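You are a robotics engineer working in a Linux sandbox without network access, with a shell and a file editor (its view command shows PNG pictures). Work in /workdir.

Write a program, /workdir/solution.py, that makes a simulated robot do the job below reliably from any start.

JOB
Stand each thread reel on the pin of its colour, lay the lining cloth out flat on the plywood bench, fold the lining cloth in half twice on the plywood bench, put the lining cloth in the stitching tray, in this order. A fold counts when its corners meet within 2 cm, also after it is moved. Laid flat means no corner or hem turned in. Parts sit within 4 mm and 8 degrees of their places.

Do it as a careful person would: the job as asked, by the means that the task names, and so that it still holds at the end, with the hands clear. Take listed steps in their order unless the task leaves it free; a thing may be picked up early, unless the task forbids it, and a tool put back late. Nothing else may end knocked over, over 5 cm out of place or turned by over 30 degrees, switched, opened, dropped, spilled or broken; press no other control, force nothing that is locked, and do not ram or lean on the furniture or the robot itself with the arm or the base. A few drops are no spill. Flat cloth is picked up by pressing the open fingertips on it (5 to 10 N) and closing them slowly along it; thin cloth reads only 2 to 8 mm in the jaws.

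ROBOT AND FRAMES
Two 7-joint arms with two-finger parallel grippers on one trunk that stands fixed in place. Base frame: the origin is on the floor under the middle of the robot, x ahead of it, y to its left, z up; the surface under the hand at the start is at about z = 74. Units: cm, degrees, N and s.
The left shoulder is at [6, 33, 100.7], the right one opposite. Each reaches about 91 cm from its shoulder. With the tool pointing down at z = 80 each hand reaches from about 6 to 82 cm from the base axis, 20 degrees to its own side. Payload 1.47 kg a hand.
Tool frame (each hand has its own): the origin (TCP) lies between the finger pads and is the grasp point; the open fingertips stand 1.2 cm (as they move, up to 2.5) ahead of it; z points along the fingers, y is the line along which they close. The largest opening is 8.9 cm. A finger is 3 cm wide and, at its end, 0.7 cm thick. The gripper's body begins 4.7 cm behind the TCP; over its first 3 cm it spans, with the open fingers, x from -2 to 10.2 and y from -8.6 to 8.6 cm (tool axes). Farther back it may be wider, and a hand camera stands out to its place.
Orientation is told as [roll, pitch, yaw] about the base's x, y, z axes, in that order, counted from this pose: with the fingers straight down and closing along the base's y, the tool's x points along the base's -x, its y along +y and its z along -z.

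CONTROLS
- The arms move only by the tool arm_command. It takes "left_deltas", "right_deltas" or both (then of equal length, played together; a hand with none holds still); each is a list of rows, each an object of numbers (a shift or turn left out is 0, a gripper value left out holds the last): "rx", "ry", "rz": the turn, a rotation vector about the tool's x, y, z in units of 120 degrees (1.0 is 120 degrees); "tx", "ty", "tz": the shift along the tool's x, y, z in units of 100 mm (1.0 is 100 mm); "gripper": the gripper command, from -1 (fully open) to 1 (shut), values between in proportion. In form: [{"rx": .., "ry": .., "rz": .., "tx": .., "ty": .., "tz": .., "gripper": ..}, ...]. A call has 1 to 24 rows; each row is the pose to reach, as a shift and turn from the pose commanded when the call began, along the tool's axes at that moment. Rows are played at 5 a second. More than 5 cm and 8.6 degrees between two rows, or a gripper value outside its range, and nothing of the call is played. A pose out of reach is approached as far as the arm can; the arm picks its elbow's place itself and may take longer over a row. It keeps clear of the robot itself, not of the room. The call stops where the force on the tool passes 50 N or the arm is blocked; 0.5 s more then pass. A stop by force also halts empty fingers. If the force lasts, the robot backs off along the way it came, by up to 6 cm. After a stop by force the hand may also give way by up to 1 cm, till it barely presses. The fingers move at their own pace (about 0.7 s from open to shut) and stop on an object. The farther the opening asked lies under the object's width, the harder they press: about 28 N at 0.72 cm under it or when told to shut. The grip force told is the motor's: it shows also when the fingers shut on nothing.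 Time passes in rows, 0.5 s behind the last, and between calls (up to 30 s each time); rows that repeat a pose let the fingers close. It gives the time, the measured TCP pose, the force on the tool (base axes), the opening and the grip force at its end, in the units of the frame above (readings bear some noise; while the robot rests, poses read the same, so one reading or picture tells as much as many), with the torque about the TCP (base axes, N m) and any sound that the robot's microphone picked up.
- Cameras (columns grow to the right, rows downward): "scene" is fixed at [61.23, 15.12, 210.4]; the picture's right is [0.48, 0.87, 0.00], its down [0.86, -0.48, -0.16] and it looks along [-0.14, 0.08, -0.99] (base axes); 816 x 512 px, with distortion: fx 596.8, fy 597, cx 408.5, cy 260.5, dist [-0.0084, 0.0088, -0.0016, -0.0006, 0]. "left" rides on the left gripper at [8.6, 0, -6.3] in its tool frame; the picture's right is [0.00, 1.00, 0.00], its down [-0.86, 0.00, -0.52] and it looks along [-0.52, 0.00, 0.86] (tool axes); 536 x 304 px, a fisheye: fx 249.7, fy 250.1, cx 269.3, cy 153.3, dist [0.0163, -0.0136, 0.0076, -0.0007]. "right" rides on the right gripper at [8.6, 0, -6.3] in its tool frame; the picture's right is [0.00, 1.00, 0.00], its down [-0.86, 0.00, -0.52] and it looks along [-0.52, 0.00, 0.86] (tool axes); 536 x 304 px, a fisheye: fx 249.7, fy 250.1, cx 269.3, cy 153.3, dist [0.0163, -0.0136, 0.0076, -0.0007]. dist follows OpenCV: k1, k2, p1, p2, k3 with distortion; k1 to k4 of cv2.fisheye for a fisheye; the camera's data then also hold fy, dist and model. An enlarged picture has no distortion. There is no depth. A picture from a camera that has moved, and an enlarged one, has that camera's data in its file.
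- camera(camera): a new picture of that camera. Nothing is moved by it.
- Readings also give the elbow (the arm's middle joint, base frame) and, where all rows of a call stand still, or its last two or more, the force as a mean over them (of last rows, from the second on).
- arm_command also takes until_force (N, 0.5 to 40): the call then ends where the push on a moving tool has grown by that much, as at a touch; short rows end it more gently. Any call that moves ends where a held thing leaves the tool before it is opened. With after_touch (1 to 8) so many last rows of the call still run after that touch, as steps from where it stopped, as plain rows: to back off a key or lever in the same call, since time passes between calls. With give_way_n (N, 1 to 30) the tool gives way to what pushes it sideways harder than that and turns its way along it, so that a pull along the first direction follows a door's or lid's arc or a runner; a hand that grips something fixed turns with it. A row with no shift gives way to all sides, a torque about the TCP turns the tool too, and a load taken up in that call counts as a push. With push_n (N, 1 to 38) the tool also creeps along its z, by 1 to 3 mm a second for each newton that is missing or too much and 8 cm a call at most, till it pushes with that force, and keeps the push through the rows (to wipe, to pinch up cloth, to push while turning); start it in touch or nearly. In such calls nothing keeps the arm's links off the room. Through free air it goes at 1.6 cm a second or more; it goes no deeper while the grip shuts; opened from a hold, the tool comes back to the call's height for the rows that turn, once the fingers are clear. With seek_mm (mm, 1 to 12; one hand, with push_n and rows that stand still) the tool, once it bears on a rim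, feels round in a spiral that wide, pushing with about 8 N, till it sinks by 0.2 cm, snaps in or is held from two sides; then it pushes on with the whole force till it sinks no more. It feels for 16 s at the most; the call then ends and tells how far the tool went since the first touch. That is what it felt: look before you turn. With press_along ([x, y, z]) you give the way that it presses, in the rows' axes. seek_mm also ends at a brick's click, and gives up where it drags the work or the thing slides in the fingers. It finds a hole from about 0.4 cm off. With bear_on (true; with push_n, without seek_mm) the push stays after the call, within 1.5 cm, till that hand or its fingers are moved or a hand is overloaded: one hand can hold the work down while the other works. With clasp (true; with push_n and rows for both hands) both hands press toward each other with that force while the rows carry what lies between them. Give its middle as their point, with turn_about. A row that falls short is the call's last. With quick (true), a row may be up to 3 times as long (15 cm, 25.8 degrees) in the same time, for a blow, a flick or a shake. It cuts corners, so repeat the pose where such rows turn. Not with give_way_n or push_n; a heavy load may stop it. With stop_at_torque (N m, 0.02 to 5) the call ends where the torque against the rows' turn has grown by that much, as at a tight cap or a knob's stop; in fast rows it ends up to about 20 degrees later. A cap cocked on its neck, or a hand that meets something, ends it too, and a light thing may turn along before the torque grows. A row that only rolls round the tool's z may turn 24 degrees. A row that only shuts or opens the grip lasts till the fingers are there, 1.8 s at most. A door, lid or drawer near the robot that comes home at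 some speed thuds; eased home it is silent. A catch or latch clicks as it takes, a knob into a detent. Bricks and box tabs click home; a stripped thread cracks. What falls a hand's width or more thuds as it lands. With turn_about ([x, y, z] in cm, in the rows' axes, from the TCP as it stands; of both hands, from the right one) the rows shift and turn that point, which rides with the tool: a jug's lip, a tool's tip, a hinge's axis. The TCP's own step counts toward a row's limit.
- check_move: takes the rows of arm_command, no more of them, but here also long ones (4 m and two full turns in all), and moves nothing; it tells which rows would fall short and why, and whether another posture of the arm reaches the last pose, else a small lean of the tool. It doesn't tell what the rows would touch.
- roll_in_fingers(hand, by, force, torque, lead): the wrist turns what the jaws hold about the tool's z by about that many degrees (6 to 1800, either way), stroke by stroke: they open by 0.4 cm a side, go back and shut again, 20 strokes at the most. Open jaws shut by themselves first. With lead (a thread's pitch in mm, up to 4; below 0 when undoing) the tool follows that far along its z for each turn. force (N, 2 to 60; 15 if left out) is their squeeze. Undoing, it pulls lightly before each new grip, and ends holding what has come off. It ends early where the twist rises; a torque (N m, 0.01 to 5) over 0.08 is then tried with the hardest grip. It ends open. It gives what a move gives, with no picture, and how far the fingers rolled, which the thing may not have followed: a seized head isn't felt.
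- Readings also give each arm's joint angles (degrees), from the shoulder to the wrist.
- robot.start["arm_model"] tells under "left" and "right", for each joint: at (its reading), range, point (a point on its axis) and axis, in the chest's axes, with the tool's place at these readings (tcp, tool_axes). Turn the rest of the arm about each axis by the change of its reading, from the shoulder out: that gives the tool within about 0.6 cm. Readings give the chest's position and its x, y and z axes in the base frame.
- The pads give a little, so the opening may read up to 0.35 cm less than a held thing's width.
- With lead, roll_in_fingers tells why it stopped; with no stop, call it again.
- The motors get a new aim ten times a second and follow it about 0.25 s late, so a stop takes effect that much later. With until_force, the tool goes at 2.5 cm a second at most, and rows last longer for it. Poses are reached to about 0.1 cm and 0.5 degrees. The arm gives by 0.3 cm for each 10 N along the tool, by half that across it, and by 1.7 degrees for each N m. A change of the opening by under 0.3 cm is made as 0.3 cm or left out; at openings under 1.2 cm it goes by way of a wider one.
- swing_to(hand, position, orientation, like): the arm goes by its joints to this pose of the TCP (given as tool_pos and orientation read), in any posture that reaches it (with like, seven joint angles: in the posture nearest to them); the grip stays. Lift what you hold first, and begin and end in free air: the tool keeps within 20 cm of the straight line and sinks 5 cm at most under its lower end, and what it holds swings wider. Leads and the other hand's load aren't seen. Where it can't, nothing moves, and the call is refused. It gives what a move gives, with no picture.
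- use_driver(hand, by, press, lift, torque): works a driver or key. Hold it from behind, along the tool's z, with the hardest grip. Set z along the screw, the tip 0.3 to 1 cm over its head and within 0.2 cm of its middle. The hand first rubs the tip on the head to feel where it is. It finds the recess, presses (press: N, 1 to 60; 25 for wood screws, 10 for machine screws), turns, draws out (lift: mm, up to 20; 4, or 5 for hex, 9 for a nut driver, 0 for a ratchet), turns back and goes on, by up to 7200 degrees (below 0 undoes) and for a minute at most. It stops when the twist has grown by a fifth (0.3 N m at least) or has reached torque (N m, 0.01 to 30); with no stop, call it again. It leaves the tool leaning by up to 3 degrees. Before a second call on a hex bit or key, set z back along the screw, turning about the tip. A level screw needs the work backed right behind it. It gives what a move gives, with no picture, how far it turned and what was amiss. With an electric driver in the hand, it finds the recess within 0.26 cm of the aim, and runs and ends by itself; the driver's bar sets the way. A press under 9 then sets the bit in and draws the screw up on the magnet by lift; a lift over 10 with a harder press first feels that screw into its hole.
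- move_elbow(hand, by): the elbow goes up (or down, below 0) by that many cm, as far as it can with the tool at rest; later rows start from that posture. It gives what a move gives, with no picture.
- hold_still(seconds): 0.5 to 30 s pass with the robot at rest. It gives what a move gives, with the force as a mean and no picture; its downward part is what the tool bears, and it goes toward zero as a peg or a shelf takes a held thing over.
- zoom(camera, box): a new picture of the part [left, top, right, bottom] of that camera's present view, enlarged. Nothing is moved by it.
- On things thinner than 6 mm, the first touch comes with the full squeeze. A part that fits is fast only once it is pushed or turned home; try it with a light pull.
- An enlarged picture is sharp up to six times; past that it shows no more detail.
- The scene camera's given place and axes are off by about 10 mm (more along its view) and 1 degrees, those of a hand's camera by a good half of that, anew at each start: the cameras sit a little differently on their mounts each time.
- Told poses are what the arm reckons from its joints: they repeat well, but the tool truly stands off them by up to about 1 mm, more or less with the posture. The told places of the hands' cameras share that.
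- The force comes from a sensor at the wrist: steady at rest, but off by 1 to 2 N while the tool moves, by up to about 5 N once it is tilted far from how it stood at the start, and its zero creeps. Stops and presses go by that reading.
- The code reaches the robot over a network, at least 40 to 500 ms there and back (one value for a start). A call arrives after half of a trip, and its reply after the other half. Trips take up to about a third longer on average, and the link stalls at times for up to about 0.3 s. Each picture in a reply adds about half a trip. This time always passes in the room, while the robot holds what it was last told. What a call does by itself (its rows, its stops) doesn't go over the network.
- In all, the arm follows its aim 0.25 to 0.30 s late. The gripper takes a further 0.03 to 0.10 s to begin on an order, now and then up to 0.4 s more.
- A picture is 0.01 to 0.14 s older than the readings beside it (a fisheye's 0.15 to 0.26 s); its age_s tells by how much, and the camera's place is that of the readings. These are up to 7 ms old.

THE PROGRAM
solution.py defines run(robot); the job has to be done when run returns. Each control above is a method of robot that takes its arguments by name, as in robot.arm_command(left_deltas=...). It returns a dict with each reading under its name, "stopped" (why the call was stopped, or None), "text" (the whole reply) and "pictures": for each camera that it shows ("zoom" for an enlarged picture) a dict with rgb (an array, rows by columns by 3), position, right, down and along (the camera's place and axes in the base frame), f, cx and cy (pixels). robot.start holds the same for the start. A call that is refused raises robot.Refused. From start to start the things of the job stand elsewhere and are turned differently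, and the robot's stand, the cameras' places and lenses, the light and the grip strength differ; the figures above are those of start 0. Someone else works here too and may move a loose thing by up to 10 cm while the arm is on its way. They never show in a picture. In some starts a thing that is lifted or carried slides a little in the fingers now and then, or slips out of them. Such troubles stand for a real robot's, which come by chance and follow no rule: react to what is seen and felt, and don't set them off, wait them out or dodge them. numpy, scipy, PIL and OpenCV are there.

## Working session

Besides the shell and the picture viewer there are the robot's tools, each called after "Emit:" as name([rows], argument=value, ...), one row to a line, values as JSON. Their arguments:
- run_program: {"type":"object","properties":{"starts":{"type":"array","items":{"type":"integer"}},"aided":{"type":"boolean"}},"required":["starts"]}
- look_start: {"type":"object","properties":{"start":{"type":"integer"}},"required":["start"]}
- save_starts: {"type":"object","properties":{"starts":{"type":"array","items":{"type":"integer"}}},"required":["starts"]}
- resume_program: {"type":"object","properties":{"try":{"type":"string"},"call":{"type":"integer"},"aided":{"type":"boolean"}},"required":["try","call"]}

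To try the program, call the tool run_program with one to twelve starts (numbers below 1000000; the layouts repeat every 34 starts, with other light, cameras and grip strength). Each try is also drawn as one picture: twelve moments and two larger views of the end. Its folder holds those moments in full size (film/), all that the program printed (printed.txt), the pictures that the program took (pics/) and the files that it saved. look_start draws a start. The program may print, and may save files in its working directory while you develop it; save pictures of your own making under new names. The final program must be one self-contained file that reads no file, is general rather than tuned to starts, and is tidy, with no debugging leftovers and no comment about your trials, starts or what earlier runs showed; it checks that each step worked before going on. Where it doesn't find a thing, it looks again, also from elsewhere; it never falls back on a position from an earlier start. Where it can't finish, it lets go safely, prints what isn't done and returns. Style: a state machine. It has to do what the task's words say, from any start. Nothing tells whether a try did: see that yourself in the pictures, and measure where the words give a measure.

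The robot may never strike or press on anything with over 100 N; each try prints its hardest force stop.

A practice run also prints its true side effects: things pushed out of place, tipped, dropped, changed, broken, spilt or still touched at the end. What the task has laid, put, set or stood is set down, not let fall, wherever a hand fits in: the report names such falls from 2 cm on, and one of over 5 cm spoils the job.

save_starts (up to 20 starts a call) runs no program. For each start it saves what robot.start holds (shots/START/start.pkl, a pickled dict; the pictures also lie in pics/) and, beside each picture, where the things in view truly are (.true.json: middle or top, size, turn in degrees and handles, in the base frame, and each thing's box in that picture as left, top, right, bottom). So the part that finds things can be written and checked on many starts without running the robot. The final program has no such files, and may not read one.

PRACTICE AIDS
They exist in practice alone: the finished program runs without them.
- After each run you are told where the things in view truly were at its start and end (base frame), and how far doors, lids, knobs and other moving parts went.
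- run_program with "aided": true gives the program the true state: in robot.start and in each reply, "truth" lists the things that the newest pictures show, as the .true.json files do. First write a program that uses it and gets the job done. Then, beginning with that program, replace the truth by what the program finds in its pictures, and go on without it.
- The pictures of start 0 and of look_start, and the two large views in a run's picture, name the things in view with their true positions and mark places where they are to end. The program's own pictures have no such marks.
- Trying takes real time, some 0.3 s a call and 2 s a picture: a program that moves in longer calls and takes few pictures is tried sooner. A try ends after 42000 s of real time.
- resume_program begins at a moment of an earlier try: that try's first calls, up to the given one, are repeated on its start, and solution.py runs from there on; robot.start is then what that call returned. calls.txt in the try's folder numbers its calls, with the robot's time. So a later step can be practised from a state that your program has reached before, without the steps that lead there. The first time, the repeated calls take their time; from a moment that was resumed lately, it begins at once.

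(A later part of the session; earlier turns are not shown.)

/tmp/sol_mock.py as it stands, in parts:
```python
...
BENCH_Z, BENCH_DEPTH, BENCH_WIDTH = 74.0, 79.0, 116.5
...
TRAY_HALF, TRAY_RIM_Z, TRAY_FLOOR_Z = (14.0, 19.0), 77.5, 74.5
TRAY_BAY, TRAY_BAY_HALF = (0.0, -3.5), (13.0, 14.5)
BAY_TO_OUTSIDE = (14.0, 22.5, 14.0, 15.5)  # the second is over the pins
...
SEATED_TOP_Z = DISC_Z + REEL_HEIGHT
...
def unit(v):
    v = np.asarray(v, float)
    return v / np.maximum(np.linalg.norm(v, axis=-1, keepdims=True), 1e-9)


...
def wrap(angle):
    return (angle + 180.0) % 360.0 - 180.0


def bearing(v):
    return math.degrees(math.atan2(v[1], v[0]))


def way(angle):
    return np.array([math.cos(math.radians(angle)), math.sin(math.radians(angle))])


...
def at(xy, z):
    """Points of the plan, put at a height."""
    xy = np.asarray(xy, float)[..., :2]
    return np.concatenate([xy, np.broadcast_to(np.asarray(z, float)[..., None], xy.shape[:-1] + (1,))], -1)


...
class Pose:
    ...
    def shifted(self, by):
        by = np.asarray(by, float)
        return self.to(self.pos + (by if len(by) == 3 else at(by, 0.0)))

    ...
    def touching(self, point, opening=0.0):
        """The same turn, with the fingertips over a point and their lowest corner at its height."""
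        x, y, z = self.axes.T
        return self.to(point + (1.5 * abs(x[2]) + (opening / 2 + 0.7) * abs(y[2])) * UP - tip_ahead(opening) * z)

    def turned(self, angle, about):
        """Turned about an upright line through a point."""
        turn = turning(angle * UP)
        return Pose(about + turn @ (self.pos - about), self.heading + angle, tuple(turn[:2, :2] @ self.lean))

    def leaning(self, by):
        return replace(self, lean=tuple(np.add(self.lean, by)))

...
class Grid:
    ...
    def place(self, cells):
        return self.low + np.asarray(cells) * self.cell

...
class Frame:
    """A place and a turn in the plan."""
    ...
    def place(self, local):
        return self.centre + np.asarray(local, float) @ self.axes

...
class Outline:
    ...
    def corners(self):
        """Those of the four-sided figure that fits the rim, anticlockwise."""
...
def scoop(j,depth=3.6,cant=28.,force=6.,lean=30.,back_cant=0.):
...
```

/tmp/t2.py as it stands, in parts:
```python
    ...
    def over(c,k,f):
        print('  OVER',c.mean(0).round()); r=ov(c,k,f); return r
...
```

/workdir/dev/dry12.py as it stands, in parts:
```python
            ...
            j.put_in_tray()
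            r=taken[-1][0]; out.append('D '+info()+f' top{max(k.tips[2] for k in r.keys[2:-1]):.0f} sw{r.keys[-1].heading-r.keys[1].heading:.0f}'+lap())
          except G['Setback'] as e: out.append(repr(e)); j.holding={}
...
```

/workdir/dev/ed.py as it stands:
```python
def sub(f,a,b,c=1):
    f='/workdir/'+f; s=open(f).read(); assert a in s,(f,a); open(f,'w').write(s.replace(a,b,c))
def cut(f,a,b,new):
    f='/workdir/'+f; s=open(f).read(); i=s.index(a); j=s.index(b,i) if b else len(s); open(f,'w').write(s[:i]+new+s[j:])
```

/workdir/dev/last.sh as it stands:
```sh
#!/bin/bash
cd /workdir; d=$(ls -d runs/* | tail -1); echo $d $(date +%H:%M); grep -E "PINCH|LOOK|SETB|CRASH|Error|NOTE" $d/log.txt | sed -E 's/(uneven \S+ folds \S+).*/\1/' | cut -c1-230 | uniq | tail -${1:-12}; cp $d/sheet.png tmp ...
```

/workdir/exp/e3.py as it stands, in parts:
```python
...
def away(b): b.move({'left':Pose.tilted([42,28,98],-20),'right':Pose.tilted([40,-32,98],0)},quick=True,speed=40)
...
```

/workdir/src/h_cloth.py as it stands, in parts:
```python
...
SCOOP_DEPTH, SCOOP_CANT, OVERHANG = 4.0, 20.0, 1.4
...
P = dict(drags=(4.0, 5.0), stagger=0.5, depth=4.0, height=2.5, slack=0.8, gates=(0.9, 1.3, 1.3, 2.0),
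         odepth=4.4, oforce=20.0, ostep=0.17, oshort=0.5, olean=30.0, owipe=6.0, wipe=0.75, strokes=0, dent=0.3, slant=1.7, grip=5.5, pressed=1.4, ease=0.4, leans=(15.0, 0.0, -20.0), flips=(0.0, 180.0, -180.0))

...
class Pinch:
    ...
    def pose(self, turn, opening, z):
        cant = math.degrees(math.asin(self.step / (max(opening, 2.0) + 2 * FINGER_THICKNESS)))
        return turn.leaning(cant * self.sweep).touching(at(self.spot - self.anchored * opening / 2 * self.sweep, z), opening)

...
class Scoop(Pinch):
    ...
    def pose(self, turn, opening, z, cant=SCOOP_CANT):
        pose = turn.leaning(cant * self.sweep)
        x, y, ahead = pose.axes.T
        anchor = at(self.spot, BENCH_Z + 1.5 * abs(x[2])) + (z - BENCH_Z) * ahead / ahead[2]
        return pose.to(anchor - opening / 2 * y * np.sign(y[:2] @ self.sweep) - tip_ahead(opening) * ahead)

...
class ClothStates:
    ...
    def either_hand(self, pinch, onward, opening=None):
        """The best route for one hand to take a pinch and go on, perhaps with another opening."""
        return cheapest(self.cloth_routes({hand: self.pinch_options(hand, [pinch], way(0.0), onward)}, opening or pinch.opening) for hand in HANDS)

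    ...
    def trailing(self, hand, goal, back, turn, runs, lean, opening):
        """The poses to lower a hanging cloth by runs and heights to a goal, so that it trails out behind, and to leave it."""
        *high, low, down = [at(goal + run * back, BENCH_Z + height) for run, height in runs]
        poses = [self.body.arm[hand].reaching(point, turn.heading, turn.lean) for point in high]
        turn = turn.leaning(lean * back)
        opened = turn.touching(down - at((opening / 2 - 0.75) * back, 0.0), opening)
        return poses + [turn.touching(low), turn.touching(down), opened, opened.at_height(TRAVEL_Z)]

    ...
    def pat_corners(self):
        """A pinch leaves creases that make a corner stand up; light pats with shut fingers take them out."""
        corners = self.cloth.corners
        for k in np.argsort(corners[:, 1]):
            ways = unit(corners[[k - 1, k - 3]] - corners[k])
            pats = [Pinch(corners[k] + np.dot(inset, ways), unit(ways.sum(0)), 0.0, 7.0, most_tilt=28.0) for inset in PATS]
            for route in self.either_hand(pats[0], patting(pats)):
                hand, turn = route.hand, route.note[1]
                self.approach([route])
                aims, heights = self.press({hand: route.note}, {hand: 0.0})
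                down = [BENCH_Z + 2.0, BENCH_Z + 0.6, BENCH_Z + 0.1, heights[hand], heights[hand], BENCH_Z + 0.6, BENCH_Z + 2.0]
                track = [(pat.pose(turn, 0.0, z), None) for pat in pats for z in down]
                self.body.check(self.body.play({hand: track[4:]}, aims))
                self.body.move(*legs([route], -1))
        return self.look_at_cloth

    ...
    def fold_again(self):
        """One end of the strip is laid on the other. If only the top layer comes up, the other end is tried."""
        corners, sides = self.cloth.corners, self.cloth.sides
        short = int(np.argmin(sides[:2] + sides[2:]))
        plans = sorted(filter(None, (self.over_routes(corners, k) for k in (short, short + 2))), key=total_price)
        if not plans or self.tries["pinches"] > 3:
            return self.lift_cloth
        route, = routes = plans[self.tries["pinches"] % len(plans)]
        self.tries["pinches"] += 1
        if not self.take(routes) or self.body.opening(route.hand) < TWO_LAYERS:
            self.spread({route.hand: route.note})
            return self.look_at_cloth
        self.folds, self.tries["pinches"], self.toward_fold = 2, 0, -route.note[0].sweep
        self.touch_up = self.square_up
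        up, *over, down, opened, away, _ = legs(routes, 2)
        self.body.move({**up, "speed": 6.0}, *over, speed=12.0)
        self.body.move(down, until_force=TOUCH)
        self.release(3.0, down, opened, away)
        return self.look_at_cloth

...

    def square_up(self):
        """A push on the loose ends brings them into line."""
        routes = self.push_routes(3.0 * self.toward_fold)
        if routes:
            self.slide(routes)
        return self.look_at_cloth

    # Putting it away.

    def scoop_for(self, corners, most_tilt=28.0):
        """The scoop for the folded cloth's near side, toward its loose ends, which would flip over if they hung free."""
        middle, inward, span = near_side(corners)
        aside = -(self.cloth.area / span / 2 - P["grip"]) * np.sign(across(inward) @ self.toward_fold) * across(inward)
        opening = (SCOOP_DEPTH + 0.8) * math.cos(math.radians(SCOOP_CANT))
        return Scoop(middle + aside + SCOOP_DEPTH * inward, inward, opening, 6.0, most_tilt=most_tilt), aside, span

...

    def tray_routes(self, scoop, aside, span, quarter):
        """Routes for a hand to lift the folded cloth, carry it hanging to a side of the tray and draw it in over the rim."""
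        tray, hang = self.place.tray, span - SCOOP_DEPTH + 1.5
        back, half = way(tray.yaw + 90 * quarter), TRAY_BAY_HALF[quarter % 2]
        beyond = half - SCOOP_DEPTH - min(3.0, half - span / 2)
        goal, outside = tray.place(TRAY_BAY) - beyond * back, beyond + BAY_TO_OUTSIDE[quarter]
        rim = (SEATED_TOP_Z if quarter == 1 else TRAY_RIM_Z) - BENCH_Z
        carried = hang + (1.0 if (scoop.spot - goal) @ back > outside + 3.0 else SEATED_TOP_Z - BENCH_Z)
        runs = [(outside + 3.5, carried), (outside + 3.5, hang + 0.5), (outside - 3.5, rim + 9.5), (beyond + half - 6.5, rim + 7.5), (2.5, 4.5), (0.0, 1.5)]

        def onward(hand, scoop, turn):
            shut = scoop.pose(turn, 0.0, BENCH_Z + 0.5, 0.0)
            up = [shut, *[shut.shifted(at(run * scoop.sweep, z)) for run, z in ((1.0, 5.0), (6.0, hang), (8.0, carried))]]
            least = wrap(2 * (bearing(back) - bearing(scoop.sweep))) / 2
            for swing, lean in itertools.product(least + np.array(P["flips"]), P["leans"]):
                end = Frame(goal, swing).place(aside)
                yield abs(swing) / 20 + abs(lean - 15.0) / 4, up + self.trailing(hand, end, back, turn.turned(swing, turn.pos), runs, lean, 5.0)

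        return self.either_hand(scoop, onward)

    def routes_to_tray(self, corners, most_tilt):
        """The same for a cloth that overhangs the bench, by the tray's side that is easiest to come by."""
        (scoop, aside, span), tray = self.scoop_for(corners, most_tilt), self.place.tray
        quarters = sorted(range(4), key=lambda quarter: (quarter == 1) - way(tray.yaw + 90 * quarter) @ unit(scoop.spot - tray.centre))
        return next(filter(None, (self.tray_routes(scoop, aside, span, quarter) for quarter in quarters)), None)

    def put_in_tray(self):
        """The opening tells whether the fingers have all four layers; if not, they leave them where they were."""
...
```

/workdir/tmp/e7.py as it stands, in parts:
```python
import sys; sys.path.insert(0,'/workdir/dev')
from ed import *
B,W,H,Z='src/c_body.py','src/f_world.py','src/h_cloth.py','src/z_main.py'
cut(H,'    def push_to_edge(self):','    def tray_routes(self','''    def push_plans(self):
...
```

```bash
cd /workdir; sed -n 30,94p src/b_arm.py; cat > tmp/e8.py <<'E'
import sys; sys.path.insert(0,'/workdir/dev')
from ed import *
B,W,H,Z='src/c_body.py','src/f_world.py','src/h_cloth.py','src/z_main.py'
cut(H,'    def square_up(self):','    # Putting it away.','')
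sub(H,'self.touch_up = self.square_up','self.touch_up = self.pat_corners')
sub(H,'        for k in np.argsort(corners[:, 1]):','        for k in [np.argmax(corners @ (self.trailed - self.toward_fold))] if self.folds else np.argsort(corners[:, 1]):')
cut(H,'    def tray_routes(self','    def routes_to_tray(self','''    def tray_routes(self, scoop, aside, span, quarter):
        """Routes for a hand to lift the folded cloth, carry it to a side of the tray and draw it in over
        the rim. While it hangs it is tilted toward its longer part, which would else flop over."""
        tray, hang = self.place.tray, span - SCOOP_DEPTH + 4.0
        back, half = way(tray.yaw + 90 * quarter), TRAY_BAY_HALF[quarter % 2]
        beyond = half - SCOOP_DEPTH - min(3.0, half - span / 2)
        goal, outside = tray.place(TRAY_BAY) - beyond * back, beyond + BAY_TO_OUTSIDE[quarter]
        rim = (SEATED_TOP_Z if quarter == 1 else TRAY_RIM_Z) - BENCH_Z
        carried = hang + (2.0 if (scoop.spot - goal) @ back > outside + 3.0 else SEATED_TOP_Z - BENCH_Z)
        runs = [(outside + 3.5, carried), (outside + 3.5, hang - 1.0), (outside - 3.5, rim + 9.5), (beyond + half - 6.5, rim + 7.5), (2.5, 4.5), (0.0, 1.5)]

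        def tilted(poses, shares, tilt):
            return [pose.leaning(share * tilt).touching(pose.tips) for pose, share in itertools.zip_longest(poses, shares, fillvalue=0.0)]

        def onward(hand, scoop, turn):
            shut = scoop.pose(turn, 0.0, BENCH_Z + 0.5, 0.0)
            up = [shut, *[shut.shifted(at(run * scoop.sweep, z)) for run, z in ((1.0, 5.0), (6.0, hang - 2.0), (8.0, carried))]]
            least = wrap(2 * (bearing(back) - bearing(scoop.sweep))) / 2
            for swing, lean, tilt in itertools.product(least + np.array(P["flips"]), P["leans"], P["tilts"]):
                end = Frame(goal, swing).place(aside)
                down = self.trailing(hand, end, back, turn.turned(swing, turn.pos), runs, lean, 5.0)
                yield (abs(swing) / 20 + abs(lean - 15.0) / 4 - 2 * tilt,
                       tilted(up, (0.0, 0.3, 1.0, 1.0), tilt * unit(aside)) + tilted(down, (1.0, 1.0, 0.7, 0.3), tilt * unit(end - goal)))

        return self.either_hand(scoop, onward)

''')
sub(H,'grip=5.5','tilts=(32.0, 18.0), grip=6.5')
E
python tmp/e8.py; dev/z.sh u1 "steps=7"; cp solution.py /tmp/sol_mock.py; cd dev; sed -i "s/n0=len(taken); j.square_up(); out.append('sq'.*C=C+2\*j.toward_fold; //; s/ top{max(k.tips\[2\] for k in r.keys\[2:-1\]):.0f}/ T{length(r.keys[5].lean):.0f}/" dry12.py; SOL=/tmp/sol_mock.py python dry12.py 9 12 | cut -c1-420
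```

```text
@dataclass(frozen=True)
class Pose:
    """A tool pose. heading: the bearing of the camera's side with the fingers down.
    lean: the way in which the fingers are then tipped, as long as the angle in degrees."""
    pos: np.ndarray
    heading: float
    lean: tuple = (0.0, 0.0)

    @cached_property
    def axes(self):
        c, s = way(self.heading)
        upright = np.array([[c, s, 0.0], [s, -c, 0.0], [0.0, 0.0, -1.0]])
        return turning([self.lean[1], -self.lean[0], 0.0]) @ upright

    @staticmethod
    def tilted(pos, heading, tilt=0.0):
        return Pose(np.asarray(pos, float), heading, tuple(tilt * way(heading)))

    @staticmethod
    def from_axes(pos, axes):
        lean = unit(axes[:2, 2]) * math.degrees(math.acos(np.clip(-axes[2, 2], -1, 1)))
        return Pose(np.asarray(pos, float), bearing(axes[:, 0] @ turning([lean[1], -lean[0], 0.0])), tuple(lean))

    def to(self, pos):
        return replace(self, pos=np.asarray(pos, float))

    def shifted(self, by):
        by = np.asarray(by, float)
        return self.to(self.pos + (by if len(by) == 3 else at(by, 0.0)))

    def raised(self, by):
        return self.shifted(by * UP)

    def at_height(self, z):
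        return self.to(at(self.pos, z))

    def touching(self, point, opening=0.0):
        """The same turn, with the fingertips over a point and their lowest corner at its height."""
        x, y, z = self.axes.T
        return self.to(point + (1.5 * abs(x[2]) + (opening / 2 + 0.7) * abs(y[2])) * UP - tip_ahead(opening) * z)

    def turned(self, angle, about):
        """Turned about an upright line through a point."""
        turn = turning(angle * UP)
        return Pose(about + turn @ (self.pos - about), self.heading + angle, tuple(turn[:2, :2] @ self.lean))

    def leaning(self, by):
        return replace(self, lean=tuple(np.add(self.lean, by)))

    @property
    def tips(self):
        return self.pos + tip_ahead(0.0) * self.axes[:, 2]

    def is_near(self, other):
        return length(self.pos - other.pos) < 1.0 and np.abs(self.axes - other.axes).max() < 0.2

    def blend(self, other, t):
        lean = np.array(self.lean) * (1 - t) + np.array(other.lean) * t
        return Pose(self.pos * (1 - t) + other.pos * t,
                    self.heading * (1 - t) + other.heading * t, tuple(lean))


def tip_ahead(opening):
    """How far the fingertips stand ahead of the TCP; they swing on links of 5.5 cm."""
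    return np.sqrt(5.5 ** 2 - (np.asarray(opening) / 2 - 0.9) ** 2) - 3.0
9 | 25 | patlrll(2s) | f1D n1 [40.  0.]/90 free4(1s) | f2 -14 l l0 room2.7 L30 s6 | p[ -6. -10.]o8 | D r l0 room0.9 T32 sw-74(2s) | f2 14 r l7 room0.9 L17 s6 | p[-6. 10.]o8 | D r l0 room0.9 T32 sw-74(3s)
12 | 25 | patlrrl(2s) | f1D n1 [40.  1.]/90 free4(1s) | f2 -14 l l0 room2.7 L30 s6 | p[ -6. -10.]o8 | D r l16 room1.6 T16 sw-11(81s) | f2 14 r l0 room4.1 L30 s6 | p[-6. 10.]o8 | D r l28 room0.3 T60 sw-11(91s)
```

Emit:
resume_program(try="074_start9", call=122, aided=true)

```text
start 9: the program ran to its end; ended at 389 s after 44 calls; force stops 0; side effects: none; picture: runs/081_start9/film.png
truly, at the start (base frame, cm): stitching tray middle [55.5, -36.1, 76.7], turned 106.0 degrees; thread reel middle [40.3, 48.7, 76.8], turned 136.0 degrees; thread reel middle [60.4, 38.8, 76.8], turned 157.0 degrees; thread reel middle [43.8, 34.9, 77.7], turned -94.0 degrees; thread reel middle [50.0, 34.4, 77.7], turned -94.0 degrees; thread reel middle [37.8, 26.0, 76.8], turned 85.0 degrees; lining cloth middle [52.6, 5.1, 76.2], its own corners [[56.8, 11.5, 74.1], [63.7, 3.3, 74.8], [47.3, -6.2, 74.1], [41.2, 14.5, 74.1]], 27% lying open; plywood bench top [64.5, -4.3, 74.0], turned -90.0 degrees; stitching tray top [58.9, -35.1, 74.5], turned 106.0 degrees; reel board middle [43.8, 34.9, 74.4], turned -94.0 degrees
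truly, at the end (base frame, cm): stitching tray middle [55.5, -36.1, 76.7], turned 106.0 degrees; thread reel middle [40.3, 48.7, 76.8], turned 136.0 degrees; thread reel middle [60.4, 38.8, 76.8], turned 157.0 degrees; thread reel middle [43.8, 34.9, 77.7], turned -94.0 degrees; thread reel middle [50.0, 34.4, 77.7], turned -94.0 degrees; thread reel middle [58.0, 45.5, 76.8], turned 111.0 degrees; lining cloth middle [34.0, 8.4, 74.6], its own corners [[24.4, 16.2, 74.3], [24.5, 16.7, 74.2], [24.3, 16.1, 75.9], [25.1, 17.2, 74.7]], 22% lying open; plywood bench top [64.5, -4.3, 74.0], turned -90.0 degrees; stitching tray top [58.9, -35.1, 74.5], turned 106.0 degrees; reel board middle [43.8, 34.9, 74.4], turned -94.0 degrees
```

```bash
cd /workdir; dev/last.sh 30
```

```text
runs/081_start9 05:56
  LOOK #4 area 795 sides [18.21 42.74 18.43 43.18] uneven 0.5 folds 1
NOTE start S 43.5 28.8,23.7,74.9 28.8,24.3,74.3 28.8,-19.2,74.1 29.2,-18.8,74.2 75.1 [3.48, 3.52]
  PINCH left spot [ 37.73 -14.49] in 90 ridge False open 5.9 F 20.0 h0 lean [-7. -0.] -> w 0.44
  LOOK #18 area 406 sides [18.67 21.54 18.55 21.64] uneven 0.5 folds 1
NOTE fold_again S 2.0 28.7,23.1,74.4 28.7,23.6,74.2 29.0,22.9,76.1 29.5,24.2,75.0 76.1 [2.97, 3.52]
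  LOOK #29 area 409 sides [18.65 21.57 18.63 21.92] uneven 0.6 folds 2
NOTE pat_corners S 2.0 28.8,23.1,74.4 28.7,23.6,74.2 29.0,23.0,76.1 29.6,24.2,74.9 76.1 [0.0, 3.52]
  LOOK #39 area 347 sides [21.84 19.01 15.   19.31] uneven 1.8 folds 2
NOTE push_to_edge S 1.8 24.4,16.2,74.3 24.5,16.7,74.2 24.3,16.1,75.9 25.1,17.2,74.7 77.9 [7.96, 3.52]
```

View /workdir/tmp/a.png

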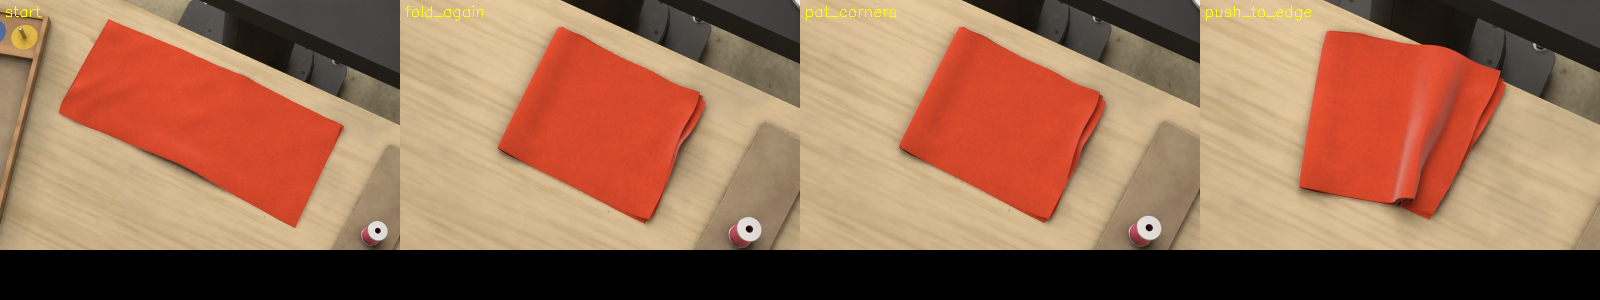

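```bash
cd /workdir && ls && wc -l src/*.py && cat build.sh && cat dev/z.sh dev/last.sh && ls exp
```

```text
__pycache__
build.sh
dev
exp
joints.jsonl
log.txt
old
pics
runs
shots
solution.py
src
start0
tmp
    72 src/a_head.py
   224 src/b_arm.py
   285 src/c_body.py
   143 src/d_view.py
   232 src/e_find.py
   126 src/e_outline.py
   258 src/f_world.py
   384 src/g_reels.py
   717 src/h_cloth.py
    59 src/z_main.py
  2500 total
#!/bin/bash
cd /workdir; cat src/*.py "$@" > solution.py; python -c "import ast;ast.parse(open('/workdir/solution.py').read())"
#!/bin/bash
cd /workdir; echo "Q=dict($2)" > exp/q.py; ./build.sh exp/dbg.py exp/res.py exp/wlib.py exp/slib.py exp/q.py exp/$1.py
#!/bin/bash
cd /workdir; d=$(ls -d runs/* | tail -1); echo $d $(date +%H:%M); grep -E "PINCH|LOOK|SETB|CRASH|Error|NOTE" $d/log.txt | sed -E 's/(uneven \S+ folds \S+).*/\1/' | cut -c1-230 | uniq | tail -${1:-12}; cp $d/sheet.png tmp/a.png
dbg.py
e1.py
e2.py
e3.py
olib.py
plib.py
q.py
quick.py
reelonly.py
res.py
slib.py
u1.py
v1.py
v2.py
v3.py
v4.py
v5.py
v6.py
v7.py
w1.py
w2.py
w3.py
w4.py
wlib.py
x1.py
x10.py
x11.py
x12.py
x2.py
x3.py
x4.py
x5.py
x6.py
x7.py
x8.py
x9.py
y1.py
y2.py
y3.py
y4.py
y5.py
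y6.py
y7.py
y8.py
y9.py
z1.py
z10.py
z11.py
z2.py
z3.py
z4.py
z5.py
z6.py
z7.py
z8.py
z9.py
zlib.py
```

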